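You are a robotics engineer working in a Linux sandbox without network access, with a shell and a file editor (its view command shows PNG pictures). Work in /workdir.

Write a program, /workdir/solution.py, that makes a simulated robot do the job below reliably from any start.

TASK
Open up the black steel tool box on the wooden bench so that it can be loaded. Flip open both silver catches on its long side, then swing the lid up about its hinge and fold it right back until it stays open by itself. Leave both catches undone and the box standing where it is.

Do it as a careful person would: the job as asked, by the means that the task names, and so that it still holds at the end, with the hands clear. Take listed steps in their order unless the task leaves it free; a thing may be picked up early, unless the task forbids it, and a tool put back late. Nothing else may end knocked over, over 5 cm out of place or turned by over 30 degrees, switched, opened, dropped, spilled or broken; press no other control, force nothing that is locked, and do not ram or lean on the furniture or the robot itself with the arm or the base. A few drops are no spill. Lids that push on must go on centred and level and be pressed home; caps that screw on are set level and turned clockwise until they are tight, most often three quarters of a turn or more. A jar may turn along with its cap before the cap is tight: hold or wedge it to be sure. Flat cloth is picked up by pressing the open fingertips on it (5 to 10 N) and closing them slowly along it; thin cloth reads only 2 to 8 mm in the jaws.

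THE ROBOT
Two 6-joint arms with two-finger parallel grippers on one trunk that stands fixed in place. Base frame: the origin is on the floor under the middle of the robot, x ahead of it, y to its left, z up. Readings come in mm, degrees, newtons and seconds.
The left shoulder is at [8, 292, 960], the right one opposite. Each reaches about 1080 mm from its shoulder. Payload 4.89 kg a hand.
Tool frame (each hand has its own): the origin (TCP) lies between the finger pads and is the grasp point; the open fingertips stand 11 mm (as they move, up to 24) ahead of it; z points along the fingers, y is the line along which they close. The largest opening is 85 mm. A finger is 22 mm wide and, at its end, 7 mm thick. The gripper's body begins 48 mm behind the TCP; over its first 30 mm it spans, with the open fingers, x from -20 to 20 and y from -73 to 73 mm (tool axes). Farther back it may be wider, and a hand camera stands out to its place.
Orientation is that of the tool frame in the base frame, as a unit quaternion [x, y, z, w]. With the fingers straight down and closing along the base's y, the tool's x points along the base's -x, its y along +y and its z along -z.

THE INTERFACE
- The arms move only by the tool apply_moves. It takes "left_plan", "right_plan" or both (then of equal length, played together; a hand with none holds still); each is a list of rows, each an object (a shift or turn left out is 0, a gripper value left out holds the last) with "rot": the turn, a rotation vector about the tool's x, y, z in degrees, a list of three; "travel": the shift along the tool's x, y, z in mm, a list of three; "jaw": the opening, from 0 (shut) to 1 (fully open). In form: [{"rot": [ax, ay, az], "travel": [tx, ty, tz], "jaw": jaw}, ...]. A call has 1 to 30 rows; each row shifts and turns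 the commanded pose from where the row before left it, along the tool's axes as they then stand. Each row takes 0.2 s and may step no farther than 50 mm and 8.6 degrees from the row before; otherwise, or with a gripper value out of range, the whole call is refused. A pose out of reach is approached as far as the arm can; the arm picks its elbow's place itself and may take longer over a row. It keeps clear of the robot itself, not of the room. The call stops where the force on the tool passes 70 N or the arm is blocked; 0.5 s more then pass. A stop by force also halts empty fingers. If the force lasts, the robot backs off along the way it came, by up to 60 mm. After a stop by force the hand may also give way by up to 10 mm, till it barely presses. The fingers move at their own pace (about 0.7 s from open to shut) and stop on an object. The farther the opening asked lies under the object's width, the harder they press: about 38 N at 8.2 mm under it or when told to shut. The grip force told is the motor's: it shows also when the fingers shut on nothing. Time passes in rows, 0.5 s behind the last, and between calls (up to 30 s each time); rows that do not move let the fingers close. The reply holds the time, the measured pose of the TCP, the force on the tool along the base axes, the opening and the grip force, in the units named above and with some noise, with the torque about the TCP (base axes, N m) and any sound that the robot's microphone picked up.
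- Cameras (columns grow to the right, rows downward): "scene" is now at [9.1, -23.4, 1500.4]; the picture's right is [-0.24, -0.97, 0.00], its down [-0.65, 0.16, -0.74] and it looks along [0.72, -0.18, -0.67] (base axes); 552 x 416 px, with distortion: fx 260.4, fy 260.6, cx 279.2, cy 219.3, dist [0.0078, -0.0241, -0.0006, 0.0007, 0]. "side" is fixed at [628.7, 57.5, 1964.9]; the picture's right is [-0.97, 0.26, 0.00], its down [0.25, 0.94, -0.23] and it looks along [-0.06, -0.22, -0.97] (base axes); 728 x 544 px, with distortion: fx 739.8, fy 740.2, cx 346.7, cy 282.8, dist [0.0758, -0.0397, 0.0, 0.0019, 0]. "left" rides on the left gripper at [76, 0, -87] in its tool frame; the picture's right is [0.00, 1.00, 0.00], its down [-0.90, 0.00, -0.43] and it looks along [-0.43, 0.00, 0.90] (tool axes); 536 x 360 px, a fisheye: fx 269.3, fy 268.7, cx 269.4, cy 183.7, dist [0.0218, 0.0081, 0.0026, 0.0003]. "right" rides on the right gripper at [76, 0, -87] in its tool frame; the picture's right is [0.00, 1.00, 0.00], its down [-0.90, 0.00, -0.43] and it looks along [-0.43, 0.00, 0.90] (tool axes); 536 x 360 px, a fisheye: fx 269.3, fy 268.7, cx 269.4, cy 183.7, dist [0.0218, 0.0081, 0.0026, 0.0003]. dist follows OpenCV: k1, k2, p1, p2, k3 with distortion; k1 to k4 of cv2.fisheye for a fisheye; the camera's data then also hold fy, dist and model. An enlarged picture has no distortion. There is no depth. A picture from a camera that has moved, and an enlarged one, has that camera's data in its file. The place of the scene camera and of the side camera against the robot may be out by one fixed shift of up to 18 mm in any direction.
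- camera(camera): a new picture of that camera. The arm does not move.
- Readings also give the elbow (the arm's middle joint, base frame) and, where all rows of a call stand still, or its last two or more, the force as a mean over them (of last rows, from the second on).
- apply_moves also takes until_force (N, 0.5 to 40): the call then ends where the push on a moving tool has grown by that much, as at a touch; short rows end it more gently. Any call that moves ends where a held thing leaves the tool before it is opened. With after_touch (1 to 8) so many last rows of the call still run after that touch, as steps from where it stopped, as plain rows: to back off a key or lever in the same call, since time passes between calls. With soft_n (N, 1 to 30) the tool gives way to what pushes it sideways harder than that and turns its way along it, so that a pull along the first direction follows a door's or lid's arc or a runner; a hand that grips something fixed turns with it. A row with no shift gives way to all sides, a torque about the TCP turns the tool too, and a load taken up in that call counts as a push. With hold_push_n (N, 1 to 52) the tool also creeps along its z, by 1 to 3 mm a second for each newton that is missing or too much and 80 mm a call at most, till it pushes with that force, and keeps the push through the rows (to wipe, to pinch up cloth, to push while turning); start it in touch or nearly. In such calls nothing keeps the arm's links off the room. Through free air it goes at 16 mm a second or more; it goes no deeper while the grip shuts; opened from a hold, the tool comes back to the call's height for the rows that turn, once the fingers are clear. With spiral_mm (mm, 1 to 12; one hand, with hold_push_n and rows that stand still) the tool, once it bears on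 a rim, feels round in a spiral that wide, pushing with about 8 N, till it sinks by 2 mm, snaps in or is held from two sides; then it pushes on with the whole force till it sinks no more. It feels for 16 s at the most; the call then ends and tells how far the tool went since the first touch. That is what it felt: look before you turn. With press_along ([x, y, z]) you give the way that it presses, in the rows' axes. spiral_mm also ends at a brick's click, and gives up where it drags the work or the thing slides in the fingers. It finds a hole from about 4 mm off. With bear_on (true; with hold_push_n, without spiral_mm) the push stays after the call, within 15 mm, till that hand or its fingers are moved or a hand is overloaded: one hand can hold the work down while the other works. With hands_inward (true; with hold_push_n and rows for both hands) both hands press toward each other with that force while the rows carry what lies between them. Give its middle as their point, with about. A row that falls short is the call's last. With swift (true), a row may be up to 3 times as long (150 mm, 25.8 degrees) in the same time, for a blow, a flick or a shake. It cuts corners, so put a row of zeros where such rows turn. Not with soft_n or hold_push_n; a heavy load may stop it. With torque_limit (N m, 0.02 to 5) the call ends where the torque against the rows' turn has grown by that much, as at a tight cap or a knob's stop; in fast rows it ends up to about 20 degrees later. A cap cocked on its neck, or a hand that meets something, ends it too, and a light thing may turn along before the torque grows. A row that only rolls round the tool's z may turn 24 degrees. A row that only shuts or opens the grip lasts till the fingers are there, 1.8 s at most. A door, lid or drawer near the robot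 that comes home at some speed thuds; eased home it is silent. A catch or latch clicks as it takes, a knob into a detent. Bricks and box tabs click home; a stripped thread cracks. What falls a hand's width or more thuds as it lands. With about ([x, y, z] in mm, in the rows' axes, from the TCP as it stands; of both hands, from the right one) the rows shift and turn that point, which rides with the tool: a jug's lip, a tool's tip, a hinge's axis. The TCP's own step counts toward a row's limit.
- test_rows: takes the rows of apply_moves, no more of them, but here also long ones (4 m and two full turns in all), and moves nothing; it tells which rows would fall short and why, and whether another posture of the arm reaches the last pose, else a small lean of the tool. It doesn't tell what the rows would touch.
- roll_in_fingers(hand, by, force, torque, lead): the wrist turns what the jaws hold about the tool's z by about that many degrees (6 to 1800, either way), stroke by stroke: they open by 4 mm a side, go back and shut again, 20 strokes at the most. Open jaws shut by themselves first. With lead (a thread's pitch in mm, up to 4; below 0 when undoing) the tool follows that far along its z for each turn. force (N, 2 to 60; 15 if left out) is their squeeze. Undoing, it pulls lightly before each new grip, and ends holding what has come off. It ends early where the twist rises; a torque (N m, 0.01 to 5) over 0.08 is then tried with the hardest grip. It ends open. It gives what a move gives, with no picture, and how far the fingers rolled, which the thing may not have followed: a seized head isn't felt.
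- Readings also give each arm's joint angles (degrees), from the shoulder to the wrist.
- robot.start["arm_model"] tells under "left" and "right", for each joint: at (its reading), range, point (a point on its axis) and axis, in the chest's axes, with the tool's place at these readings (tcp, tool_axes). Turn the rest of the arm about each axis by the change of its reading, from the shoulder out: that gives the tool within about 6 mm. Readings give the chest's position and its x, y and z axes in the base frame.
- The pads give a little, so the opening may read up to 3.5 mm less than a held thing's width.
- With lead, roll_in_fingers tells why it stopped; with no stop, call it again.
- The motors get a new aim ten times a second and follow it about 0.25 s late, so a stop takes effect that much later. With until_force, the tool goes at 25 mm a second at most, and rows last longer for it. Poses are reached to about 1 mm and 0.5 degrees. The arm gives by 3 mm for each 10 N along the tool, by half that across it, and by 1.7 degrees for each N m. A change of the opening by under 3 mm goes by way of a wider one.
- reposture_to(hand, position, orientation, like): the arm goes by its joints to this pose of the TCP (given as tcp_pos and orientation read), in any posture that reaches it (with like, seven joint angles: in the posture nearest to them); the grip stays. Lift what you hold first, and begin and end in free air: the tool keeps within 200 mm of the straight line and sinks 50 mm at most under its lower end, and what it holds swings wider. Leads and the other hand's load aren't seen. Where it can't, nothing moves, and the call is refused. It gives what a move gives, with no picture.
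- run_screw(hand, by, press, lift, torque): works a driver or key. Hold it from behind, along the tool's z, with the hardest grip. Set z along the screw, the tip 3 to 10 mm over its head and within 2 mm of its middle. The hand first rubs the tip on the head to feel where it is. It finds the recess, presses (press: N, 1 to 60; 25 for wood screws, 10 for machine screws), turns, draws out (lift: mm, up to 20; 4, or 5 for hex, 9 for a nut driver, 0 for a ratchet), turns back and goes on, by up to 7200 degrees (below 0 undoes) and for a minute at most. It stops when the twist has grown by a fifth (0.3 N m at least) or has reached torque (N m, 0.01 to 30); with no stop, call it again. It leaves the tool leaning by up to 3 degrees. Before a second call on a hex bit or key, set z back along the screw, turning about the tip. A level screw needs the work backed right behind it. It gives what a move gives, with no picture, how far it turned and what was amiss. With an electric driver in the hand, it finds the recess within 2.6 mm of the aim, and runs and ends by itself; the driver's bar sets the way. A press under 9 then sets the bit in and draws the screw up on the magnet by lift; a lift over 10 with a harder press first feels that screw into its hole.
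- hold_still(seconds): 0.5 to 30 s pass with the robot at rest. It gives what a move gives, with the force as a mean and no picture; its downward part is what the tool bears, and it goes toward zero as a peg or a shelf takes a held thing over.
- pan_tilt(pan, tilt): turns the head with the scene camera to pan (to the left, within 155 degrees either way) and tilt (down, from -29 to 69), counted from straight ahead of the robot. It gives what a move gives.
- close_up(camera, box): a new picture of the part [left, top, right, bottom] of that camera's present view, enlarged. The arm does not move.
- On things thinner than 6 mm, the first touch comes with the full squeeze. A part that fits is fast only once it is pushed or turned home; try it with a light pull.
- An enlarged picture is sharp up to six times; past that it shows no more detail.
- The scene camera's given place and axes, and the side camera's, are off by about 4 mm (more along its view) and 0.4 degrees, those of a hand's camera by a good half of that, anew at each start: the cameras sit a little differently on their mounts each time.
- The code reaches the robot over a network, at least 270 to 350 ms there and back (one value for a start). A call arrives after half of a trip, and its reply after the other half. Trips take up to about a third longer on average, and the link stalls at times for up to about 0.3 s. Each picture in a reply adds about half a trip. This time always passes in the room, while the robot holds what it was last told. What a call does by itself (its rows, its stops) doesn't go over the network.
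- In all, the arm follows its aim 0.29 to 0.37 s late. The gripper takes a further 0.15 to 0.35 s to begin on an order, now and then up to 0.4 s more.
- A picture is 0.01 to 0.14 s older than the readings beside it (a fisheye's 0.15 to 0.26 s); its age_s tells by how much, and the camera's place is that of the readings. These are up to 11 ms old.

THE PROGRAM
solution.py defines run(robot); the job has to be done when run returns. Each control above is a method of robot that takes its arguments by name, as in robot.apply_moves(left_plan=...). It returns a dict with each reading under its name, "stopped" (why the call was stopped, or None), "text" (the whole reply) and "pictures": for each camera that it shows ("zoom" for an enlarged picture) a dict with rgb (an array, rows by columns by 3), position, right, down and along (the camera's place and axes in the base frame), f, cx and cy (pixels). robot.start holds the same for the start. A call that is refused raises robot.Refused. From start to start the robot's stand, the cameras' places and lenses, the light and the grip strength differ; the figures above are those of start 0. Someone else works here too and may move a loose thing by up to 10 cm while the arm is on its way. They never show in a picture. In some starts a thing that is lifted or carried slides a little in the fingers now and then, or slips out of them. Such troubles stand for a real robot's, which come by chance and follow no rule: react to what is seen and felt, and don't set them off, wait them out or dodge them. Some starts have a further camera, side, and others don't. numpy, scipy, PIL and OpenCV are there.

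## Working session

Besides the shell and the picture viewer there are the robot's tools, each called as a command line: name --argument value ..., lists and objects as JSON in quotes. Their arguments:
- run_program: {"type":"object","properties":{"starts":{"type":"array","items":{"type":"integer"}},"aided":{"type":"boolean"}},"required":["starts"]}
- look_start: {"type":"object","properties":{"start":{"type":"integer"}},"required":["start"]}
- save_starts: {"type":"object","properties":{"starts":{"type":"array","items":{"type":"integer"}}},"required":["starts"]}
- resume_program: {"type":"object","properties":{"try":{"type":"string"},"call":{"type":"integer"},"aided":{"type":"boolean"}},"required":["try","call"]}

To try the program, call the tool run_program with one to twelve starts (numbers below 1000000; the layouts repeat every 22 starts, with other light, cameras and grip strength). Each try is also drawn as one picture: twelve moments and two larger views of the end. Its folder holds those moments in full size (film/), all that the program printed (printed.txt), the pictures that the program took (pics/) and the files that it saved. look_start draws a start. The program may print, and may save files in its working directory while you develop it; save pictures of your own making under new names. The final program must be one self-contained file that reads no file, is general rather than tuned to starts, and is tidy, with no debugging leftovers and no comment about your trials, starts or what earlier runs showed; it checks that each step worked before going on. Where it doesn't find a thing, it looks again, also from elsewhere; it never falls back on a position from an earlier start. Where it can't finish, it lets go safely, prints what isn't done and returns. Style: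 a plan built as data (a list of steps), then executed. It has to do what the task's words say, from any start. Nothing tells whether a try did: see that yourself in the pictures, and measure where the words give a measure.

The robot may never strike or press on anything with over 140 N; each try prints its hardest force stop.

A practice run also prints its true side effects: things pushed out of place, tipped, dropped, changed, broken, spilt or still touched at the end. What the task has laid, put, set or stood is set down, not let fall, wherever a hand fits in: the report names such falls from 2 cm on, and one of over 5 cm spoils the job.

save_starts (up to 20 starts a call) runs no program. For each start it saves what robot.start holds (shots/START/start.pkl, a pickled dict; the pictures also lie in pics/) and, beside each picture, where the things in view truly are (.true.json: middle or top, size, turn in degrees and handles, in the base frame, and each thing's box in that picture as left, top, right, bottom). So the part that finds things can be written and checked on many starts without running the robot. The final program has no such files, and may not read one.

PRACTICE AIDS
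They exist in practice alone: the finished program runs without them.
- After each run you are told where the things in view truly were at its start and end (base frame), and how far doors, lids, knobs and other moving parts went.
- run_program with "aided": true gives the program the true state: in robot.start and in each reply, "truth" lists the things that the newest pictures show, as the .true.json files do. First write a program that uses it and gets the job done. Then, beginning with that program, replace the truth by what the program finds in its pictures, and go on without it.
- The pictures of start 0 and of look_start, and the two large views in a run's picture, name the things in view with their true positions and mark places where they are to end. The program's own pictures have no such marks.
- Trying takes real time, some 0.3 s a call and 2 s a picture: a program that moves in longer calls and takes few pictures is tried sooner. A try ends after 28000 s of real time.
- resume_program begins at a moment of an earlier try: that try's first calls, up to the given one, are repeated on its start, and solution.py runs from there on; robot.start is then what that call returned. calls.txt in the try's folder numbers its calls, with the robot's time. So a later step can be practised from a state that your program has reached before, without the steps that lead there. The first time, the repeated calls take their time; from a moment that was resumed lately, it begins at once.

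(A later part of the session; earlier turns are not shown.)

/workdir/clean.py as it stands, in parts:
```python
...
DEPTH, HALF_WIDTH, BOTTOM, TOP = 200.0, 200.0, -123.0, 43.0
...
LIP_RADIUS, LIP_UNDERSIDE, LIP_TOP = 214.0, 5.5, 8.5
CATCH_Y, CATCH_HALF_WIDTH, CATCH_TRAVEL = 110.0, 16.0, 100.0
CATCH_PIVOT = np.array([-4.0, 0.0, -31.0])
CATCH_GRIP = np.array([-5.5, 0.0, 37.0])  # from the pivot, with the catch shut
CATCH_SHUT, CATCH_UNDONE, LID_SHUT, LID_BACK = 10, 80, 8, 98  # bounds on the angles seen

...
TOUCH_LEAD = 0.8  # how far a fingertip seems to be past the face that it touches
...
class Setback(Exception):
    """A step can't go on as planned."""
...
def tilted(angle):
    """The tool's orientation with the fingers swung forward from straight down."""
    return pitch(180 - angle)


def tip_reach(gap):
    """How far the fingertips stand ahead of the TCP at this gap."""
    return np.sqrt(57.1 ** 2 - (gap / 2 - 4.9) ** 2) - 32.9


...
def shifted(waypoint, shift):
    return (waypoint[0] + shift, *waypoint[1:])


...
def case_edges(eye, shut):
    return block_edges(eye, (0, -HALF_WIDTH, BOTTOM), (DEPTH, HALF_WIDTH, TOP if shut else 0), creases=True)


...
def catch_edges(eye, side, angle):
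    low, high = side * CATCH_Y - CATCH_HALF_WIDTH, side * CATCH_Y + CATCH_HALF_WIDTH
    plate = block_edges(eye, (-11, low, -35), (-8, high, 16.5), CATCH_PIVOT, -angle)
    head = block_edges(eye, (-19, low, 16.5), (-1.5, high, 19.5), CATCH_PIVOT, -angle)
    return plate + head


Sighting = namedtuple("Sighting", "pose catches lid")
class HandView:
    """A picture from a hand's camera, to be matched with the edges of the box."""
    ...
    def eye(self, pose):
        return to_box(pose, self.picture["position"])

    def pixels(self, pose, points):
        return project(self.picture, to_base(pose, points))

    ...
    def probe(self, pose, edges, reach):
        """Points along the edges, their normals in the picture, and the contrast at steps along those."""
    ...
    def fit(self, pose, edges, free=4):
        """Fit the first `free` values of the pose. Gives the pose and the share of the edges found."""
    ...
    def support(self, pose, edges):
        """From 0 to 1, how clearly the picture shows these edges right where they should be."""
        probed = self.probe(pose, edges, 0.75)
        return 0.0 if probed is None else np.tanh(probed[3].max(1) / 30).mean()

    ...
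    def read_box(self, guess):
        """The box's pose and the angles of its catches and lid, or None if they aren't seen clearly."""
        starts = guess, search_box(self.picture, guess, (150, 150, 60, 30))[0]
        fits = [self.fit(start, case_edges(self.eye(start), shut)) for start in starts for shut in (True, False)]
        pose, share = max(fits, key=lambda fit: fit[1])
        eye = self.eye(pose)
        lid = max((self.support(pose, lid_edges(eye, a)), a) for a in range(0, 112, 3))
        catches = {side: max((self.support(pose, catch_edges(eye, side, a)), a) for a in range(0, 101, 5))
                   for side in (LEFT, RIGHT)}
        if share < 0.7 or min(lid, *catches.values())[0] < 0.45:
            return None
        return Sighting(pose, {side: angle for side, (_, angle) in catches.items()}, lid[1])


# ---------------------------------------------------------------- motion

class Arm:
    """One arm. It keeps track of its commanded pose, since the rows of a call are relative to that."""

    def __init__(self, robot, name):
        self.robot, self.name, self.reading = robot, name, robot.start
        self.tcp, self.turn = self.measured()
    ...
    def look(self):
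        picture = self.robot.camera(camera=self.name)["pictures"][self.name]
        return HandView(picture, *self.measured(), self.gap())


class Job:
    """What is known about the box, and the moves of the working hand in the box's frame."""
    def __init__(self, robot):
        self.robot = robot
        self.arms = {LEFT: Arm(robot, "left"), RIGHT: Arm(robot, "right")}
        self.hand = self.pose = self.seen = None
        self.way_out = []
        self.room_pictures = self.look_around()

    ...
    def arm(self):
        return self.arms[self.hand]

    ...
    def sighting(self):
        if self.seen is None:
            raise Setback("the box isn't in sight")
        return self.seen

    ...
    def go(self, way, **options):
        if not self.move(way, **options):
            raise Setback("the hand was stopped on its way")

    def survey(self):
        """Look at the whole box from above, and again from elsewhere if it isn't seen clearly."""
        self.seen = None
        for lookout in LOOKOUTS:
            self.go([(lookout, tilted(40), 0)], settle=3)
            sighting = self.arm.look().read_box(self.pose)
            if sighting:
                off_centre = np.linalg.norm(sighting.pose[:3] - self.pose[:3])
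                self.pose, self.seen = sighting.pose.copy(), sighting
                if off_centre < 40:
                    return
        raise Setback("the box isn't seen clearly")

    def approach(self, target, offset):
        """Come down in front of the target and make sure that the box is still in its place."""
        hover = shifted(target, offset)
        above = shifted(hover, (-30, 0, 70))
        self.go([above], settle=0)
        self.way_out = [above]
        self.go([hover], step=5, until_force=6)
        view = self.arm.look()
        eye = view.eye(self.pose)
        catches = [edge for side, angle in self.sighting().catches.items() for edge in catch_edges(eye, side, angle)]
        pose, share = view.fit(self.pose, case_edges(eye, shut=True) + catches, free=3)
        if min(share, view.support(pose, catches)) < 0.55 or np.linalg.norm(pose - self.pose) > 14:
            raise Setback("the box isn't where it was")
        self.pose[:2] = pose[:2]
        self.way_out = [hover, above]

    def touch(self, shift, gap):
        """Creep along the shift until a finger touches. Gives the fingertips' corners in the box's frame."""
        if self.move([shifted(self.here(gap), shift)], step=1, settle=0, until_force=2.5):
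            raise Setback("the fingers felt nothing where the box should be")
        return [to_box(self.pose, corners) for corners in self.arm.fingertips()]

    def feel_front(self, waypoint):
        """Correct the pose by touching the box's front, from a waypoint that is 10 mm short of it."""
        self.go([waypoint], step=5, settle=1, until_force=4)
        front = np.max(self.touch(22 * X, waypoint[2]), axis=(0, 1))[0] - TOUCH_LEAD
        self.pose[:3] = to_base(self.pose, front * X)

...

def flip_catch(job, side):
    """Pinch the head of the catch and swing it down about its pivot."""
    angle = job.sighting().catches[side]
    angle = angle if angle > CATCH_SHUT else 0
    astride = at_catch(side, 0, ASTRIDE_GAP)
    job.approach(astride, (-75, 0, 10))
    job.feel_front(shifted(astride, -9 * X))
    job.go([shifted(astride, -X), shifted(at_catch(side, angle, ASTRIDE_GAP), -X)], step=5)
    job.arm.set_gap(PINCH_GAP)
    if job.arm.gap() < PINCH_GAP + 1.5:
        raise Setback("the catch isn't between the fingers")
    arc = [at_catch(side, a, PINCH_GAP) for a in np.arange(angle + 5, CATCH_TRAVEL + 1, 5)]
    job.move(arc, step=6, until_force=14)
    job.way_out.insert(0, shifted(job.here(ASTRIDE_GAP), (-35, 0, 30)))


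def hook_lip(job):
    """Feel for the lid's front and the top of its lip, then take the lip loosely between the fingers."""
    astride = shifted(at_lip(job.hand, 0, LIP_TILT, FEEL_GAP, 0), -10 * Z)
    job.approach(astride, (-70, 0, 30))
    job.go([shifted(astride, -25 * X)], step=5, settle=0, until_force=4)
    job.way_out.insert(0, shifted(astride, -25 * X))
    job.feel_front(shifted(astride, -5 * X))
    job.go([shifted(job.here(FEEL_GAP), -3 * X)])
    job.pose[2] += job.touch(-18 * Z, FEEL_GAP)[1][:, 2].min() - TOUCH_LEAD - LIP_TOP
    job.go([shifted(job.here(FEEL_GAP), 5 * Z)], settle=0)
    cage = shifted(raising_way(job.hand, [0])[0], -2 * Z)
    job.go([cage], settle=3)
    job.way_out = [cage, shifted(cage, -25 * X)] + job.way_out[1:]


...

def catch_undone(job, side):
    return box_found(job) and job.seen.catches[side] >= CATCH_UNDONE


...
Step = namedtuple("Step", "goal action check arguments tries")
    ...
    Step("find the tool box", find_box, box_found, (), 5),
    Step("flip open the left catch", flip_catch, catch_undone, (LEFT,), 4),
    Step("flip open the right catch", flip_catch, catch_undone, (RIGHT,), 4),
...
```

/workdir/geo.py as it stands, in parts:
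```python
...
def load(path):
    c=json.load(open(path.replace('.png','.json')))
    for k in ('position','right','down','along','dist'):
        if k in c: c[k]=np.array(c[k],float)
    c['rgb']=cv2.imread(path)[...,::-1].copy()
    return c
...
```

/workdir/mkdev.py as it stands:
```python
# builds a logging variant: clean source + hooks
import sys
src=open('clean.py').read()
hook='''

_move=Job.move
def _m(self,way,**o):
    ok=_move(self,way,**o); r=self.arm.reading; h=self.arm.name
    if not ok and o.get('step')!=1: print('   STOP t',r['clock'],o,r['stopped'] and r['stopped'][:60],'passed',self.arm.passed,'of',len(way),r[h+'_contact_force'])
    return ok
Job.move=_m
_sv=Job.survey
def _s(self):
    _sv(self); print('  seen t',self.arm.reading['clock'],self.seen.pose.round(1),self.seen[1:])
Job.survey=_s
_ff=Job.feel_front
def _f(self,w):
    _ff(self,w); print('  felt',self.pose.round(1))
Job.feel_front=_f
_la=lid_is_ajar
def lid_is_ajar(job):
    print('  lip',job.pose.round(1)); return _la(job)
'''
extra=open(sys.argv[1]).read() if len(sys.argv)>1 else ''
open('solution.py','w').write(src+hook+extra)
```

run_program --starts '[100,101,102]'

```text
start 100: the program ran to its end; ended at 137 s after 51 calls; force stops 0; side effects: none; picture: runs/010_start100/film.png
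truly, at the start (base frame, mm): left tool box catch middle [590.0, 110.0, 973.0], turned to 0.2 degrees (shut 0.0, open 100.0); right tool box catch middle [590.0, -110.0, 973.0], turned to 0.2 degrees (shut 0.0, open 100.0); tool box lid middle [698.0, 0.0, 1009.0], turned to -0.0 degrees (shut 0.0, open 105.0)
truly, at the end (base frame, mm): left tool box catch middle [566.0, 113.0, 931.0], turned to 100.0 degrees (shut 0.0, open 100.0); right tool box catch middle [565.0, -107.0, 932.0], turned to 98.3 degrees (shut 0.0, open 100.0); tool box lid middle [697.0, 3.0, 1009.0], turned to -0.0 degrees (shut 0.0, open 105.0); tool box middle [696.0, 3.0, 911.0], turned -90.0 degrees
truly, parts that move: left tool box catch turns from 0 (shut) to 100 (open) degrees: 0.2 at the start, 0 to 100 on the way, 100 at the end; right tool box catch turns from 0 (shut) to 100 (open) degrees: 0.2 at the start, 0 to 98.3 on the way, 98.3 at the end; tool box lid turns from 0 (shut) to 105 (open) degrees: -0 at the start, -0 to -0 on the way, -0 at the end; parts scale tare button slides from 0 (shut) to 2 (open) mm: -0 at the start, -0 to -0 on the way, -0 at the end
  seen t 6.0 [6.016e+02 1.100e+00 9.686e+02 5.000e-01] ({1: 0, -1: 0}, 0)
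  felt [6.002e+02 2.200e+00 9.686e+02 5.000e-01]
  seen t 39.9 [6.004e+02 3.000e+00 9.688e+02 5.000e-01] ({1: 100, -1: 0}, 0)
  felt [5.963e+02 3.700e+00 9.688e+02 5.000e-01]
  seen t 73.3 [6.006e+02 4.500e+00 9.687e+02 2.000e-01] ({1: 100, -1: 100}, 0)
Trying to fold the lid right back: the box isn't where it was.
  seen t 89.2 [6.003e+02 4.900e+00 9.685e+02 2.000e-01] ({1: 100, -1: 100}, 0)
Trying to fold the lid right back: the box isn't where it was.
  seen t 104.8 [6.007e+02 4.400e+00 9.688e+02 3.000e-01] ({1: 100, -1: 100}, 0)
Trying to fold the lid right back: the box isn't where it was.
  seen t 120.6 [6.005e+02 4.500e+00 9.684e+02 3.000e-01] ({1: 100, -1: 100}, 0)
Trying to fold the lid right back: the box isn't where it was.
  seen t 136.2 [6.006e+02 4.900e+00 9.689e+02 1.000e-01] ({1: 100, -1: 100}, 0)
Not done: fold the lid right back.

start 101: the program ran to its end; ended at 136 s after 44 calls; force stops 0; side effects: none; picture: runs/010_start101/film.png
truly, at the start (base frame, mm): left tool box catch middle [590.0, 160.0, 973.0], turned to 0.2 degrees (shut 0.0, open 100.0); right tool box catch middle [590.0, -60.0, 973.0], turned to 0.2 degrees (shut 0.0, open 100.0); tool box lid middle [698.0, 50.0, 1009.0], turned to -0.0 degrees (shut 0.0, open 105.0)
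truly, at the end (base frame, mm): left tool box catch middle [567.0, 160.0, 934.0], turned to 94.7 degrees (shut 0.0, open 100.0); right tool box catch middle [567.0, -60.0, 935.0], turned to 92.6 degrees (shut 0.0, open 100.0); tool box lid middle [864.0, 50.0, 1064.0], turned to 105.0 degrees (shut 0.0, open 105.0); tool box middle [698.0, 50.0, 911.0], turned -90.0 degrees
truly, parts that move: left tool box catch turns from 0 (shut) to 100 (open) degrees: 0.2 at the start, 0.2 to 94.7 on the way, 94.7 at the end; right tool box catch turns from 0 (shut) to 100 (open) degrees: 0.2 at the start, 0 to 92.6 on the way, 92.6 at the end; tool box lid turns from 0 (shut) to 105 (open) degrees: -0 at the start, -0 to 105 on the way, 105 at the end; parts scale tare button slides from 0 (shut) to 2 (open) mm: -0 at the start, -0 to -0 on the way, -0 at the end
  seen t 5.6 [5.975e+02 4.750e+01 9.727e+02 2.000e-01] ({1: 0, -1: 0}, 0)
  felt [5.994e+02 4.990e+01 9.727e+02 2.000e-01]
  seen t 40.4 [5.980e+02 4.740e+01 9.726e+02 3.000e-01] ({1: 95, -1: 0}, 0)
  felt [5.988e+02 5.010e+01 9.726e+02 3.000e-01]
  seen t 75.7 [5.986e+02 4.820e+01 9.728e+02 2.000e-01] ({1: 95, -1: 90}, 0)
  felt [6.006e+02 5.170e+01 9.728e+02 2.000e-01]
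  lip [6.006e+02 5.170e+01 9.732e+02 2.000e-01]
  seen t 135.1 [5.991e+02 4.680e+01 9.690e+02 5.000e-01] ({1: 95, -1: 90}, 108)
Both catches are undone and the lid stands open.

start 102: the program ran to its end; ended at 134 s after 44 calls; force stops 0; side effects: none; picture: runs/010_start102/film.png
truly, at the start (base frame, mm): left tool box catch middle [590.0, 110.0, 973.0], turned to 0.2 degrees (shut 0.0, open 100.0); right tool box catch middle [590.0, -110.0, 973.0], turned to 0.2 degrees (shut 0.0, open 100.0); tool box lid middle [698.0, 0.0, 1009.0], turned to -0.0 degrees (shut 0.0, open 105.0)
truly, at the end (base frame, mm): left tool box catch middle [567.0, 112.0, 933.0], turned to 96.6 degrees (shut 0.0, open 100.0); right tool box catch middle [566.0, -108.0, 934.0], turned to 95.3 degrees (shut 0.0, open 100.0); tool box lid middle [863.0, 1.0, 1064.0], turned to 105.0 degrees (shut 0.0, open 105.0); tool box middle [697.0, 2.0, 911.0], turned -90.0 degrees
truly, parts that move: left tool box catch turns from 0 (shut) to 100 (open) degrees: 0.2 at the start, 0.2 to 96.6 on the way, 96.6 at the end; right tool box catch turns from 0 (shut) to 100 (open) degrees: 0.2 at the start, 0.1 to 95.3 on the way, 95.3 at the end; tool box lid turns from 0 (shut) to 105 (open) degrees: -0 at the start, -0 to 105 on the way, 105 at the end; parts scale tare button slides from 0 (shut) to 2 (open) mm: -0 at the start, -0 to -0 on the way, -0 at the end; degreaser spray trigger turns from 0 (shut) to 20 (open) degrees: -0 at the start, -0 to -0 on the way, -0 at the end
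  seen t 5.5 [6.005e+02 0.000e+00 9.716e+02 2.000e-01] ({1: 0, -1: 0}, 0)
  felt [5.994e+02 1.000e+00 9.716e+02 2.000e-01]
  seen t 39.9 [6.003e+02 1.200e+00 9.719e+02 1.000e-01] ({1: 95, -1: 0}, 0)
  felt [5.986e+02 2.200e+00 9.719e+02 1.000e-01]
  seen t 74.9 [ 6.004e+02  2.000e+00  9.716e+02 -1.000e-01] ({1: 95, -1: 100}, 0)
  felt [ 5.997e+02  2.000e+00  9.716e+02 -1.000e-01]
  lip [ 5.997e+02  2.000e+00  9.732e+02 -1.000e-01]
  seen t 133.6 [6.012e+02 1.200e+00 9.679e+02 2.000e-01] ({1: 95, -1: 90}, 108)
Both catches are undone and the lid stands open.
```

```bash
cd /workdir && ls runs/010_start100/pics | head -40 && cut -c1-150 runs/010_start100/calls.txt | sed -n 26,40p && cat runs/010_start100/pics/$(ls runs/010_start100/pics | grep json | tail -2 | head -1)
```

```text
000_left.json
000_left.png
000_right.json
000_right.png
000_scene.json
000_scene.png
000_side.json
000_side.png
004_right.json
004_right.png
008_right.json
008_right.png
020_right.json
020_right.png
024_right.json
024_right.png
037_right.json
037_right.png
041_right.json
041_right.png
045_right.json
045_right.png
049_right.json
049_right.png
053_right.json
053_right.png
057_right.json
057_right.png
061_right.json
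061_right.png
065_right.json
065_right.png
069_right.json
069_right.png
26 73.3 s apply_moves
27 73.6 s camera
28 78.0 s apply_moves
29 82.5 s apply_moves
30 82.8 s camera
31 85.1 s apply_moves
32 89.2 s apply_moves
33 89.5 s camera
34 93.6 s apply_moves
35 98.2 s apply_moves
36 98.4 s camera
37 100.7 s apply_moves
38 104.8 s apply_moves
39 105.1 s camera
40 109.4 s apply_moves
{"position": [386.1, 22.5, 1039.5], "right": [0.2395, 0.0053, 0.9709], "down": [-0.0071, -1.0, 0.0073], "along": [0.9708, -0.0085, -0.2395], "f": 269.3, "cx": 269.4, "cy": 183.7, "fy": 268.7, "dist": [0.0218, 0.0081, 0.0026, 0.0003], "model": "fisheye", "age_s": 0.205}
```

```bash
cd /workdir && cat > hv.py <<'EOF'
from clean import *; import geo
np.set_printoptions(suppress=True,precision=2,linewidth=200)
def hv(path,gap):
    c=geo.load(path); a=np.array([-0.43,0,0.9]); a/=np.linalg.norm(a)
    T=np.array([[0,1,0],np.cross(a,[0,1,0]),a]); W=np.array([c['right'],c['down'],c['along']])
    R=Rotation.from_matrix(W.T@T); return HandView(c,c['position']-R.apply([76,0,-87]),R,gap)
def draw(v,p,edges,k=2,col=(0,0,255),im=None):
    if im is None: im=cv2.resize((255*(v.picture['rgb']/255.)**0.6).astype(np.uint8)[...,::-1],None,fx=k,fy=k,interpolation=cv2.INTER_CUBIC).copy()
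    for q in v.pixels(p,v.probe(p,edges,1)[0]): cv2.circle(im,tuple(((q+0.5)*k-0.5).round().astype(int)),1,col,-1)
    return im
EOF
cat > t8.py <<'EOF'
from hv import *
v=hv('runs/010_start100/pics/041_right.png',22); p0=np.array([600.6,4.5,968.7,0.2]); eye=v.eye(p0)
C=catch_edges(eye,1,100)+catch_edges(eye,-1,100); E=case_edges(eye,True)+C
p,sh=v.fit(p0,E,3); print(p,sh,v.support(p,C),np.linalg.norm(p-p0))
im=draw(v,p0,E,2,(255,0,0)); cv2.imwrite('v/a.png',draw(v,p,E,2,im=im))
EOF
python3 t8.py
```

```text
[612.62  14.36 966.76   0.2 ] 0.64 0.80967623 15.670303400844066
```

View /workdir/v/a.png

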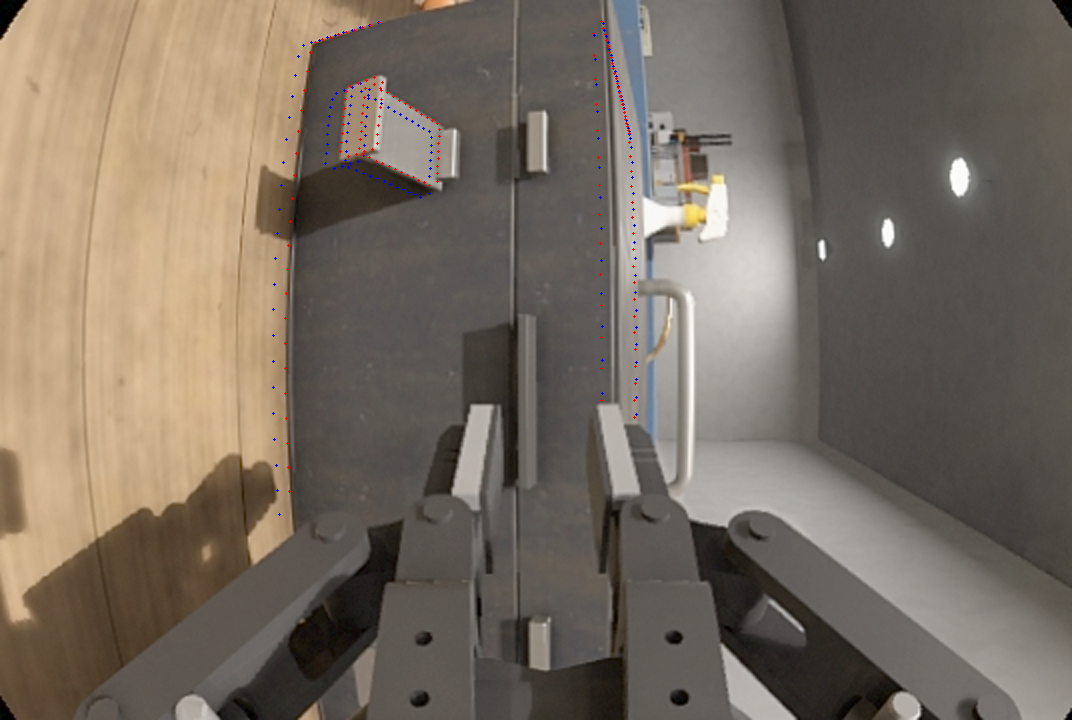

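```bash
cd /workdir && python3 - <<'EOF'
s=open('clean.py').read()
def rep(a,b):
    global s
    assert s.count(a)==1,(s.count(a),a); s=s.replace(a,b)
a=s.index("    def approach(self"); b=s.index("    def touch(self")
s=s[:a]+'''    def approach(self, hover):
        """Come down in front of the box and make sure that it hasn't been moved meanwhile.

        Gives its pose as seen from close by. A doubt about it is settled by the next survey.
        """
        above = shifted(hover, (-30, 0, 70))
        self.go([above], settle=0)
        self.way_out = [above]
        self.go([hover], step=5, until_force=6)
        pose = self.arm.look().match_box(self.sighting())
        if pose is None and (self.doubted is None or np.linalg.norm(self.doubted - self.pose) > 5):
            self.doubted = self.pose.copy()
            raise Setback("the box seems to have moved")
        self.way_out = [hover, above]
        return self.pose if pose is None else pose

'''+s[b:]
rep("self.hand = self.pose = self.seen = None","self.hand = self.pose = self.seen = self.doubted = None")
rep("""        return Sighting(pose, {side: angle for side, (_, angle) in catches.items()}, lid[1])
""","""        return Sighting(pose, {side: angle for side, (_, angle) in catches.items()}, lid[1])

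    def match_box(self, sighting):
        \"\"\"The shut box's pose in a close view, or None if that doesn't agree with the sighting.\"\"\"
        eye = self.eye(sighting.pose)
        catches = [edge for side, angle in sighting.catches.items() for edge in catch_edges(eye, side, angle)]
        pose, share = self.fit(sighting.pose, case_edges(eye, shut=True) + catches, free=3)
        agrees = min(share, self.support(pose, catches)) > 0.55 and np.linalg.norm(pose - sighting.pose) < 14
        return pose if agrees else None
""")
rep("""    job.approach(astride, (-75, 0, 10))
""","""    job.pose[:2] = job.approach(shifted(astride, (-75, 0, 10)))[:2]
""")
rep("""    job.approach(astride, (-70, 0, 30))
""","""    job.approach(shifted(astride, (-70, 0, 70)))
""")
open('clean.py','w').write(s)
m=open('mkdev.py').read()
m=m.replace("_move=Job.move","""np.set_printoptions(suppress=True)
_mb=HandView.match_box
def _b(self,s):
    eye=self.eye(s.pose); C=[e for k,a in s.catches.items() for e in catch_edges(eye,k,a)]
    p,sh=self.fit(s.pose,case_edges(eye,True)+C,3); print('  close',(p-s.pose)[:3].round(1),round(sh,2),round(float(self.support(p,C)),2),end=''); return _mb(self,s)
HandView.match_box=_b
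_move=Job.move""")
open('mkdev.py','w').write(m)
EOF
python3 mkdev.py && python3 -c "import solution"
```

```text
(no output)
```

run_program --starts '[100,103,104,105,106,107]'

```text
start 100: the program ran to its end; ended at 132 s after 44 calls; force stops 0; side effects: none; picture: runs/011_start100/film.png
truly, at the start (base frame, mm): left tool box catch middle [590.0, 110.0, 973.0], turned to 0.2 degrees (shut 0.0, open 100.0); right tool box catch middle [590.0, -110.0, 973.0], turned to 0.2 degrees (shut 0.0, open 100.0); tool box lid middle [698.0, 0.0, 1009.0], turned to -0.0 degrees (shut 0.0, open 105.0)
truly, at the end (base frame, mm): left tool box catch middle [566.0, 113.0, 931.0], turned to 100.0 degrees (shut 0.0, open 100.0); right tool box catch middle [565.0, -107.0, 932.0], turned to 98.8 degrees (shut 0.0, open 100.0); tool box lid middle [862.0, 2.0, 1064.0], turned to 105.0 degrees (shut 0.0, open 105.0); tool box middle [696.0, 2.0, 911.0], turned -90.0 degrees
truly, parts that move: left tool box catch turns from 0 (shut) to 100 (open) degrees: 0.2 at the start, 0.1 to 100 on the way, 100 at the end; right tool box catch turns from 0 (shut) to 100 (open) degrees: 0.2 at the start, -0 to 98.8 on the way, 98.8 at the end; tool box lid turns from 0 (shut) to 105 (open) degrees: -0 at the start, -0 to 105 on the way, 105 at the end; parts scale tare button slides from 0 (shut) to 2 (open) mm: -0 at the start, -0 to -0 on the way, -0 at the end; degreaser spray trigger turns from 0 (shut) to 20 (open) degrees: -0 at the start, -0 to -0 on the way, -0 at the end
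  seen t 5.9 [601.5   1.  968.6   0.5] ({1: 0, -1: 0}, 0)
  close [-1.9  0.9 -0.2] 0.78 0.83  felt [600.    1.9 968.6   0.5]
  seen t 40.1 [600.4   3.5 968.9   0.4] ({1: 100, -1: 0}, 0)
  close [-2.7  0.3  0. ] 0.72 0.81  felt [597.4   3.7 968.9   0.4]
  seen t 73.8 [600.4   3.8 968.7   0.4] ({1: 100, -1: 100}, 0)
  close [1.1 1.3 7.6] 0.84 0.86  felt [598.6   3.7 968.7   0.4]
  lip [598.6   3.7 973.1   0.4]
  seen t 131.9 [601.2   2.7 965.1   0.5] ({1: 100, -1: 95}, 108)
Both catches are undone and the lid stands open.

start 103: the program ran to its end; ended at 130 s after 44 calls; force stops 0; side effects: none; picture: runs/011_start103/film.png
truly, at the start (base frame, mm): left tool box catch middle [590.0, 110.0, 973.0], turned to 0.2 degrees (shut 0.0, open 100.0); right tool box catch middle [590.0, -110.0, 973.0], turned to 0.2 degrees (shut 0.0, open 100.0); tool box lid middle [698.0, 0.0, 1009.0], turned to -0.0 degrees (shut 0.0, open 105.0)
truly, at the end (base frame, mm): left tool box catch middle [566.0, 106.0, 931.0], turned to 100.0 degrees (shut 0.0, open 100.0); right tool box catch middle [567.0, -114.0, 932.0], turned to 98.2 degrees (shut 0.0, open 100.0); tool box lid middle [863.0, -2.0, 1064.0], turned to 105.0 degrees (shut 0.0, open 105.0); tool box middle [697.0, -3.0, 911.0], turned -90.0 degrees
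truly, parts that move: left tool box catch turns from 0 (shut) to 100 (open) degrees: 0.2 at the start, -0 to 100 on the way, 100 at the end; right tool box catch turns from 0 (shut) to 100 (open) degrees: 0.2 at the start, 0.1 to 98.2 on the way, 98.2 at the end; tool box lid turns from 0 (shut) to 105 (open) degrees: -0 at the start, -0 to 105 on the way, 105 at the end; parts scale tare button slides from 0 (shut) to 2 (open) mm: -0 at the start, -0 to -0 on the way, -0 at the end
  seen t 5.5 [609.1  -3.9 970.   -0.1] ({1: 0, -1: 0}, 0)
  close [-2.8  0.9 -3.1] 0.78 0.78  felt [598.9  -3.  970.   -0.1]
  seen t 38.5 [609.4  -5.9 970.3   0.3] ({1: 100, -1: 5}, 0)
  close [-3.1  1.2 -4.2] 0.82 0.77  felt [599.   -4.8 970.3   0.3]
  seen t 72.3 [609.8  -7.3 970.1   0.5] ({1: 100, -1: 100}, 0)
  close [-1.6  6.   4.2] 0.86 0.75  felt [599.7  -7.4 970.1   0.5]
  lip [599.7  -7.4 973.3   0.5]
  seen t 129.7 [610.3  -7.8 966.    0.5] ({1: 100, -1: 95}, 108)
Both catches are undone and the lid stands open.

start 104: the program ran to its end; ended at 137 s after 44 calls; force stops 0; side effects: none; picture: runs/011_start104/film.png
truly, at the start (base frame, mm): left tool box catch middle [590.0, 110.0, 973.0], turned to 0.2 degrees (shut 0.0, open 100.0); right tool box catch middle [590.0, -110.0, 973.0], turned to 0.2 degrees (shut 0.0, open 100.0); tool box lid middle [698.0, 0.0, 1009.0], turned to -0.0 degrees (shut 0.0, open 105.0)
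truly, at the end (base frame, mm): left tool box catch middle [565.0, 107.0, 931.0], turned to 100.0 degrees (shut 0.0, open 100.0); right tool box catch middle [567.0, -113.0, 931.0], turned to 100.0 degrees (shut 0.0, open 100.0); tool box lid middle [862.0, -1.0, 1064.0], turned to 105.0 degrees (shut 0.0, open 105.0); tool box middle [696.0, -2.0, 911.0], turned -90.0 degrees
truly, parts that move: left tool box catch turns from 0 (shut) to 100 (open) degrees: 0.2 at the start, 0 to 100 on the way, 100 at the end; right tool box catch turns from 0 (shut) to 100 (open) degrees: 0.2 at the start, 0 to 100 on the way, 100 at the end; tool box lid turns from 0 (shut) to 105 (open) degrees: -0 at the start, -0 to 105 on the way, 105 at the end; parts scale tare button slides from 0 (shut) to 2 (open) mm: -0 at the start, -0 to -0 on the way, -0 at the end; degreaser spray trigger turns from 0 (shut) to 20 (open) degrees: -0 at the start, -0 to -0 on the way, -0 at the end
  seen t 5.9 [601.3  -0.7 967.8  -0.1] ({1: 0, -1: 0}, 0)
  close [-3.  -0.7 -0.2] 0.9 0.86  felt [599.   -1.4 967.8  -0.1]
  seen t 41.2 [600.4  -2.8 968.    0.3] ({1: 100, -1: 0}, 0)
  close [-2.8 -0.6  0.8] 0.75 0.77  felt [598.3  -3.4 968.    0.3]
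  seen t 76.6 [600.2  -3.  967.7   0.4] ({1: 100, -1: 100}, 0)
  close [ 0.4 -2.2  6.7] 0.88 0.8  felt [598.6  -3.  967.7   0.4]
  lip [598.6  -3.  973.3   0.4]
  seen t 136.1 [600.7  -3.6 963.9   0.5] ({1: 95, -1: 95}, 108)
Both catches are undone and the lid stands open.

start 105: the program ran to its end; ended at 137 s after 44 calls; force stops 0; side effects: none; picture: runs/011_start105/film.png
truly, at the start (base frame, mm): left tool box catch middle [590.0, 110.0, 973.0], turned to 0.2 degrees (shut 0.0, open 100.0); right tool box catch middle [590.0, -110.0, 973.0], turned to 0.2 degrees (shut 0.0, open 100.0); tool box lid middle [698.0, 0.0, 1009.0], turned to -0.0 degrees (shut 0.0, open 105.0)
truly, at the end (base frame, mm): left tool box catch middle [566.0, 111.0, 935.0], turned to 92.2 degrees (shut 0.0, open 100.0); right tool box catch middle [566.0, -109.0, 934.0], turned to 93.8 degrees (shut 0.0, open 100.0); tool box lid middle [864.0, 0.0, 1064.0], turned to 105.0 degrees (shut 0.0, open 105.0); tool box middle [697.0, 0.0, 911.0], turned -90.0 degrees
truly, parts that move: left tool box catch turns from 0 (shut) to 100 (open) degrees: 0.2 at the start, 0.2 to 92.2 on the way, 92.2 at the end; right tool box catch turns from 0 (shut) to 100 (open) degrees: 0.2 at the start, 0.1 to 93.8 on the way, 93.8 at the end; tool box lid turns from 0 (shut) to 105 (open) degrees: -0 at the start, -0 to 105 on the way, 105 at the end; parts scale tare button slides from 0 (shut) to 2 (open) mm: -0 at the start, -0 to -0 on the way, -0 at the end
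  seen t 5.8 [599.7   0.  973.7   0. ] ({1: 0, -1: 0}, 0)
  close [-0.1  0.6 -0.3] 0.83 0.85  felt [599.1   0.6 973.7   0. ]
  seen t 41.0 [599.9   0.2 973.3   0. ] ({1: 95, -1: 0}, 0)
  close [-0.7  1.   1.1] 0.76 0.75  felt [599.    1.2 973.3   0. ]
  seen t 77.0 [600.    1.  973.6  -0.1] ({1: 95, -1: 95}, 0)
  close [-2.1  0.6  0.3] 0.89 0.78  felt [600.    1.  973.6  -0.1]
  lip [600.    1.  973.1  -0.1]
  seen t 136.7 [600.7  -0.1 969.7   0.2] ({1: 90, -1: 90}, 108)
Both catches are undone and the lid stands open.

start 106: the program ran to its end; ended at 134 s after 44 calls; force stops 0; side effects: none; picture: runs/011_start106/film.png
truly, at the start (base frame, mm): left tool box catch middle [590.0, 110.0, 973.0], turned to 0.2 degrees (shut 0.0, open 100.0); right tool box catch middle [590.0, -110.0, 973.0], turned to 0.2 degrees (shut 0.0, open 100.0); tool box lid middle [698.0, 0.0, 1009.0], turned to -0.0 degrees (shut 0.0, open 105.0)
truly, at the end (base frame, mm): left tool box catch middle [569.0, 111.0, 935.0], turned to 92.7 degrees (shut 0.0, open 100.0); right tool box catch middle [568.0, -109.0, 935.0], turned to 91.6 degrees (shut 0.0, open 100.0); tool box lid middle [867.0, 0.0, 1064.0], turned to 105.0 degrees (shut 0.0, open 105.0); tool box middle [700.0, 1.0, 911.0], turned -90.0 degrees
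truly, parts that move: left tool box catch turns from 0 (shut) to 100 (open) degrees: 0.2 at the start, 0.2 to 92.7 on the way, 92.7 at the end; right tool box catch turns from 0 (shut) to 100 (open) degrees: 0.2 at the start, 0.1 to 91.6 on the way, 91.6 at the end; tool box lid turns from 0 (shut) to 105 (open) degrees: -0 at the start, -0 to 105 on the way, 105 at the end; parts scale tare button slides from 0 (shut) to 2 (open) mm: -0 at the start, -0 to -0 on the way, -0 at the end; degreaser spray trigger turns from 0 (shut) to 20 (open) degrees: -0 at the start, -0 to -0 on the way, -0 at the end
  seen t 5.4 [600.9  -3.1 975.    0.2] ({1: 0, -1: 0}, 0)
  close [-0.7  2.4  0.2] 0.87 0.78  felt [599.5  -0.7 975.    0.2]
  seen t 39.4 [602.5  -2.5 975.4  -0.2] ({1: 95, -1: 0}, 0)
  close [-0.8  2.4  0.7] 0.74 0.73  felt [600.3  -0.2 975.4  -0.2]
  seen t 73.8 [604.2  -2.  975.3  -0.1] ({1: 95, -1: 90}, 0)
  close [-2.8  0.9 -2.3] 0.89 0.85  felt [603.   -2.  975.3  -0.1]
  lip [603.   -2.  973.2  -0.1]
  seen t 133.3 [604.6  -3.2 971.1   0.2] ({1: 90, -1: 90}, 108)
Both catches are undone and the lid stands open.

start 107: the program ran to its end; ended at 136 s after 44 calls; force stops 0; side effects: none; picture: runs/011_start107/film.png
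truly, at the start (base frame, mm): left tool box catch middle [590.0, 110.0, 973.0], turned to 0.2 degrees (shut 0.0, open 100.0); right tool box catch middle [590.0, -110.0, 973.0], turned to 0.2 degrees (shut 0.0, open 100.0); tool box lid middle [698.0, 0.0, 1009.0], turned to -0.0 degrees (shut 0.0, open 105.0)
truly, at the end (base frame, mm): left tool box catch middle [568.0, 110.0, 935.0], turned to 93.3 degrees (shut 0.0, open 100.0); right tool box catch middle [568.0, -110.0, 936.0], turned to 91.5 degrees (shut 0.0, open 100.0); tool box lid middle [866.0, 1.0, 1064.0], turned to 105.0 degrees (shut 0.0, open 105.0); tool box middle [699.0, 1.0, 911.0], turned -90.0 degrees
truly, parts that move: left tool box catch turns from 0 (shut) to 100 (open) degrees: 0.2 at the start, 0.1 to 93.3 on the way, 93.3 at the end; right tool box catch turns from 0 (shut) to 100 (open) degrees: 0.2 at the start, 0 to 91.5 on the way, 91.5 at the end; tool box lid turns from 0 (shut) to 105 (open) degrees: -0 at the start, -0 to 105 on the way, 105 at the end; parts scale tare button slides from 0 (shut) to 2 (open) mm: -0 at the start, -0 to -0 on the way, -0 at the end; degreaser spray trigger turns from 0 (shut) to 20 (open) degrees: -0 at the start, -0 to -0 on the way, -0 at the end
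  seen t 5.6 [603.7  -0.  974.6  -0.1] ({1: 0, -1: 0}, 0)
  close [-2.  -0.1 -1.2] 0.75 0.75  felt [599.   -0.1 974.6  -0.1]
  seen t 40.2 [604.2   0.6 974.7  -0.2] ({1: 95, -1: 0}, 0)
  close [-1.9  0.1 -0.8] 0.73 0.72  felt [599.8   0.7 974.7  -0.2]
  seen t 74.3 [606.1   0.8 975.   -0.1] ({1: 95, -1: 95}, 0)
  close [-2.8 -1.5 -0.7] 0.84 0.85  felt [601.9   0.8 975.   -0.1]
  lip [601.9   0.8 973.   -0.1]
  seen t 134.9 [606.3  -0.7 970.8   0.3] ({1: 95, -1: 90}, 108)
Both catches are undone and the lid stands open.
```

```bash
cd /workdir && python3 - <<'EOF'
s=open('clean.py').read()
def rep(a,b):
    global s
    assert s.count(a)==1,(s.count(a),a); s=s.replace(a,b)
rep("self.hand = self.pose = self.seen = self.doubted = None","self.hand = self.pose = self.height = self.seen = self.doubted = None")
rep("""                self.pose, self.seen = sighting.pose.copy(), sighting
""","""                self.pose, self.seen = sighting.pose.copy(), sighting
                if self.height is not None:
                    self.pose[2] = self.height
""")
rep("from a waypoint that is 10 mm short of it","from a waypoint that is 15 mm short of it")
rep("self.touch(22 * X, waypoint[2])","self.touch(30 * X, waypoint[2])")
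rep("job.feel_front(shifted(astride, -9 * X))","job.feel_front(shifted(astride, -14 * X))")
rep("""    job.go([shifted(astride, -25 * X)], step=5, settle=0, until_force=4)
    job.way_out.insert(0, shifted(astride, -25 * X))
    job.feel_front(shifted(astride, -5 * X))
""","""    job.go([shifted(astride, -30 * X)], step=5, settle=0, until_force=4)
    job.way_out.insert(0, shifted(astride, -30 * X))
    job.feel_front(shifted(astride, -10 * X))
""")
rep("np.arange(angle + 5, CATCH_TRAVEL + 1, 5)]","range(angle + 5, CATCH_SWING + 1, 5)]")
rep("CATCH_Y, CATCH_HALF_WIDTH, CATCH_TRAVEL = 110.0, 16.0, 100.0","CATCH_Y, CATCH_HALF_WIDTH = 110.0, 16.0")
rep("CATCH_SHUT, CATCH_UNDONE,","CATCH_SWING = 105  # a little past its stop, since the catch lags behind the fingers\nCATCH_SHUT, CATCH_UNDONE,")
rep('''def flip_catch(job, side):''','''def feel_height(job):
    """Touch the top of the lid, between its front edge and the handle."""
    job.sighting()
    on_top = np.array([40, 0, TOP]) - tip_reach(0) * tilted(10).apply(Z), tilted(10), 0
    job.way_out = [shifted(on_top, 60 * Z)]
    job.go(job.way_out, settle=0)
    job.go([shifted(on_top, 16 * Z)], step=5, settle=1, until_force=4)
    job.height = job.pose[2] + np.min(job.touch(-30 * Z, 0), axis=(0, 1))[2] - TOUCH_LEAD - TOP


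def flip_catch(job, side):''')
rep('''def catch_undone(job, side):''','''def height_known(job):
    return job.height is not None


def catch_undone(job, side):''')
rep('''    Step("flip open the left catch",''','''    Step("feel how high the box stands", feel_height, height_known, (), 3),
    Step("flip open the left catch",''')
open('clean.py','w').write(s)
m=open('mkdev.py').read()
m=m.replace("self.seen.pose.round(1),self.seen[1:])","self.seen.pose.round(1),self.seen[1:],self.height and round(self.height,1))")
open('mkdev.py','w').write(m)
EOF
python3 mkdev.py && python3 -c "import solution"
```

```text
(no output)
```

run_program --starts '[103,106,0,1]'

```text
start 103: the program ran to its end; ended at 149 s after 50 calls; force stops 0; side effects: none; picture: runs/012_start103/film.png
truly, at the start (base frame, mm): left tool box catch middle [590.0, 110.0, 973.0], turned to 0.2 degrees (shut 0.0, open 100.0); right tool box catch middle [590.0, -110.0, 973.0], turned to 0.2 degrees (shut 0.0, open 100.0); tool box lid middle [698.0, 0.0, 1009.0], turned to -0.0 degrees (shut 0.0, open 105.0)
truly, at the end (base frame, mm): left tool box catch middle [568.0, 104.0, 931.0], turned to 100.0 degrees (shut 0.0, open 100.0); right tool box catch middle [570.0, -116.0, 932.0], turned to 98.0 degrees (shut 0.0, open 100.0); tool box lid middle [866.0, -3.0, 1064.0], turned to 105.0 degrees (shut 0.0, open 105.0); tool box middle [699.0, -5.0, 911.0], turned -89.0 degrees
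truly, parts that move: left tool box catch turns from 0 (shut) to 100 (open) degrees: 0.2 at the start, -0 to 100 on the way, 100 at the end; right tool box catch turns from 0 (shut) to 100 (open) degrees: 0.2 at the start, 0 to 98 on the way, 98 at the end; tool box lid turns from 0 (shut) to 105 (open) degrees: -0 at the start, -0 to 105 on the way, 105 at the end; parts scale tare button slides from 0 (shut) to 2 (open) mm: -0 at the start, -0 to -0 on the way, -0 at the end
  seen t 5.6 [609.5  -3.8 970.2  -0.1] ({1: 0, -1: 0}, 0) None
  seen t 20.5 [609.6  -3.5 969.9  -0.2] ({1: 0, -1: 0}, 0) 974.1
  close [-3.6  0.4 -3.6] 0.81 0.78  felt [599.   -3.1 974.1  -0.2]
  seen t 54.5 [610.8  -6.1 970.3   0.1] ({1: 100, -1: 5}, 0) 974.1
  close [-3.1  1.2 -1.5] 0.71 0.72  felt [600.2  -5.  974.1   0.1]
  seen t 88.8 [612.2  -9.3 970.2   0.6] ({1: 100, -1: 100}, 0) 974.1
  close [-1.5  5.9  4.4] 0.86 0.75  felt [602.   -9.4 974.1   0.6]
  lip [602.   -9.4 973.    0.6]
  seen t 148.0 [612.5 -10.3 965.6   0.9] ({1: 100, -1: 95}, 108) 974.1
Both catches are undone and the lid stands open.

start 106: the program ran to its end; ended at 153 s after 50 calls; force stops 0; side effects: none; picture: runs/012_start106/film.png
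truly, at the start (base frame, mm): left tool box catch middle [590.0, 110.0, 973.0], turned to 0.2 degrees (shut 0.0, open 100.0); right tool box catch middle [590.0, -110.0, 973.0], turned to 0.2 degrees (shut 0.0, open 100.0); tool box lid middle [698.0, 0.0, 1009.0], turned to -0.0 degrees (shut 0.0, open 105.0)
truly, at the end (base frame, mm): left tool box catch middle [567.0, 110.0, 931.0], turned to 100.0 degrees (shut 0.0, open 100.0); right tool box catch middle [567.0, -110.0, 932.0], turned to 98.7 degrees (shut 0.0, open 100.0); tool box lid middle [864.0, 0.0, 1064.0], turned to 105.0 degrees (shut 0.0, open 105.0); tool box middle [697.0, 0.0, 911.0], turned -90.0 degrees
truly, parts that move: left tool box catch turns from 0 (shut) to 100 (open) degrees: 0.2 at the start, 0.1 to 100 on the way, 100 at the end; right tool box catch turns from 0 (shut) to 100 (open) degrees: 0.2 at the start, 0 to 98.7 on the way, 98.7 at the end; tool box lid turns from 0 (shut) to 105 (open) degrees: -0 at the start, -0 to 105 on the way, 105 at the end; parts scale tare button slides from 0 (shut) to 2 (open) mm: -0 at the start, -0 to -0 on the way, -0 at the end; degreaser spray trigger turns from 0 (shut) to 20 (open) degrees: -0 at the start, -0 to -0 on the way, -0 at the end
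  seen t 5.6 [600.9  -2.8 974.9   0.2] ({1: 0, -1: 0}, 0) None
  seen t 21.2 [601.1  -2.7 975.5   0.1] ({1: 0, -1: 0}, 0) 974.0
  close [-0.7  2.  -0.6] 0.89 0.82  felt [599.5  -0.8 974.    0.1]
  seen t 56.8 [600.9  -2.9 975.7   0.1] ({1: 100, -1: 0}, 0) 974.0
  close [-1.   2.3  0.3] 0.75 0.77  felt [598.7  -0.7 974.    0.1]
  seen t 91.7 [600.9  -2.6 975.3   0.1] ({1: 100, -1: 100}, 0) 974.0
  close [-2.7 -0.4 -1.8] 0.9 0.89  felt [599.7  -2.6 974.    0.1]
  lip [599.7  -2.6 973.1   0.1]
  seen t 152.3 [601.8  -3.9 970.9   0.5] ({1: 100, -1: 100}, 108) 974.0
Both catches are undone and the lid stands open.

start 0: the program ran to its end; ended at 148 s after 50 calls; force stops 0; side effects: none; picture: runs/012_start0/film.png
truly, at the start (base frame, mm): left tool box catch middle [640.0, 60.0, 973.0], turned to 0.2 degrees (shut 0.0, open 100.0); right tool box catch middle [640.0, -160.0, 973.0], turned to 0.2 degrees (shut 0.0, open 100.0); tool box lid middle [748.0, -50.0, 1009.0], turned to -0.0 degrees (shut 0.0, open 105.0)
truly, at the end (base frame, mm): left tool box catch middle [618.0, 60.0, 932.0], turned to 98.2 degrees (shut 0.0, open 100.0); right tool box catch middle [618.0, -160.0, 932.0], turned to 98.0 degrees (shut 0.0, open 100.0); tool box lid middle [915.0, -50.0, 1064.0], turned to 105.0 degrees (shut 0.0, open 105.0); tool box middle [748.0, -50.0, 911.0], turned -90.0 degrees
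truly, parts that move: left tool box catch turns from 0 (shut) to 100 (open) degrees: 0.2 at the start, 0 to 98.2 on the way, 98.2 at the end; right tool box catch turns from 0 (shut) to 100 (open) degrees: 0.2 at the start, 0 to 98 on the way, 98 at the end; tool box lid turns from 0 (shut) to 105 (open) degrees: -0 at the start, -0 to 105 on the way, 105 at the end; parts scale tare button slides from 0 (shut) to 2 (open) mm: -0 at the start, -0 to -0 on the way, -0 at the end; degreaser spray trigger turns from 0 (shut) to 20 (open) degrees: -0 at the start, -0 to -0 on the way, -0 at the end
  seen t 5.9 [651.1 -51.4 974.8   0.3] ({1: 0, -1: 0}, 0) None
  seen t 21.1 [651.4 -51.3 974.7   0.3] ({1: 0, -1: 0}, 0) 974.0
  close [-0.4  2.  -0.9] 0.85 0.83  felt [649.5 -49.3 974.    0.3]
  seen t 54.5 [651.6 -50.7 975.    0.2] ({1: 100, -1: 0}, 0) 974.0
  close [-0.8  1.9 -1. ] 0.71 0.75  felt [648.8 -48.8 974.    0.2]
  seen t 88.4 [652.3 -50.8 974.7   0.2] ({1: 100, -1: 100}, 0) 974.0
  close [-2.1 -1.5  0. ] 0.82 0.78  felt [650.8 -50.8 974.    0.2]
  lip [650.8 -50.8 973.2   0.2]
  seen t 147.8 [653.2 -52.  970.7   0.4] ({1: 100, -1: 95}, 108) 974.0
Both catches are undone and the lid stands open.

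start 1: the program ran to its end; ended at 151 s after 50 calls; force stops 0; side effects: none; picture: runs/012_start1/film.png
truly, at the start (base frame, mm): left tool box catch middle [590.0, 160.0, 973.0], turned to 0.2 degrees (shut 0.0, open 100.0); right tool box catch middle [590.0, -60.0, 973.0], turned to 0.2 degrees (shut 0.0, open 100.0); tool box lid middle [698.0, 50.0, 1009.0], turned to -0.0 degrees (shut 0.0, open 105.0)
truly, at the end (base frame, mm): left tool box catch middle [567.0, 153.0, 931.0], turned to 100.0 degrees (shut 0.0, open 100.0); right tool box catch middle [569.0, -67.0, 932.0], turned to 97.7 degrees (shut 0.0, open 100.0); tool box lid middle [865.0, 47.0, 1064.0], turned to 105.0 degrees (shut 0.0, open 105.0); tool box middle [698.0, 44.0, 911.0], turned -89.0 degrees
truly, parts that move: left tool box catch turns from 0 (shut) to 100 (open) degrees: 0.2 at the start, 0 to 100 on the way, 100 at the end; right tool box catch turns from 0 (shut) to 100 (open) degrees: 0.2 at the start, 0.1 to 97.7 on the way, 97.7 at the end; tool box lid turns from 0 (shut) to 105 (open) degrees: -0 at the start, -0 to 105 on the way, 105 at the end; parts scale tare button slides from 0 (shut) to 2 (open) mm: -0 at the start, -0 to -0 on the way, -0 at the end; degreaser spray trigger turns from 0 (shut) to 20 (open) degrees: -0 at the start, -0 to -0 on the way, -0 at the end
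  seen t 5.7 [599.9  44.6 974.3   0.2] ({1: 0, -1: 5}, 0) None
  seen t 21.2 [600.4  44.8 974.6   0.2] ({1: 0, -1: 0}, 0) 974.1
  close [-0.   1.3  0. ] 0.79 0.83  felt [599.5  46.1 974.1   0.2]
  seen t 56.3 [600.6  41.6 974.1   0.5] ({1: 100, -1: 0}, 0) 974.1
  close [-0.   1.8 -0.3] 0.75 0.84  felt [599.6  43.3 974.1   0.5]
  seen t 90.5 [601.4  37.7 974.4   1. ] ({1: 100, -1: 100}, 0) 974.1
  close [-2.1  6.3  3.7] 0.9 0.79  felt [601.3  37.7 974.1   1. ]
  lip [601.3  37.7 973.2   1. ]
  seen t 150.7 [602.   37.  970.9   1.2] ({1: 100, -1: 95}, 108) 974.1
Both catches are undone and the lid stands open.
```

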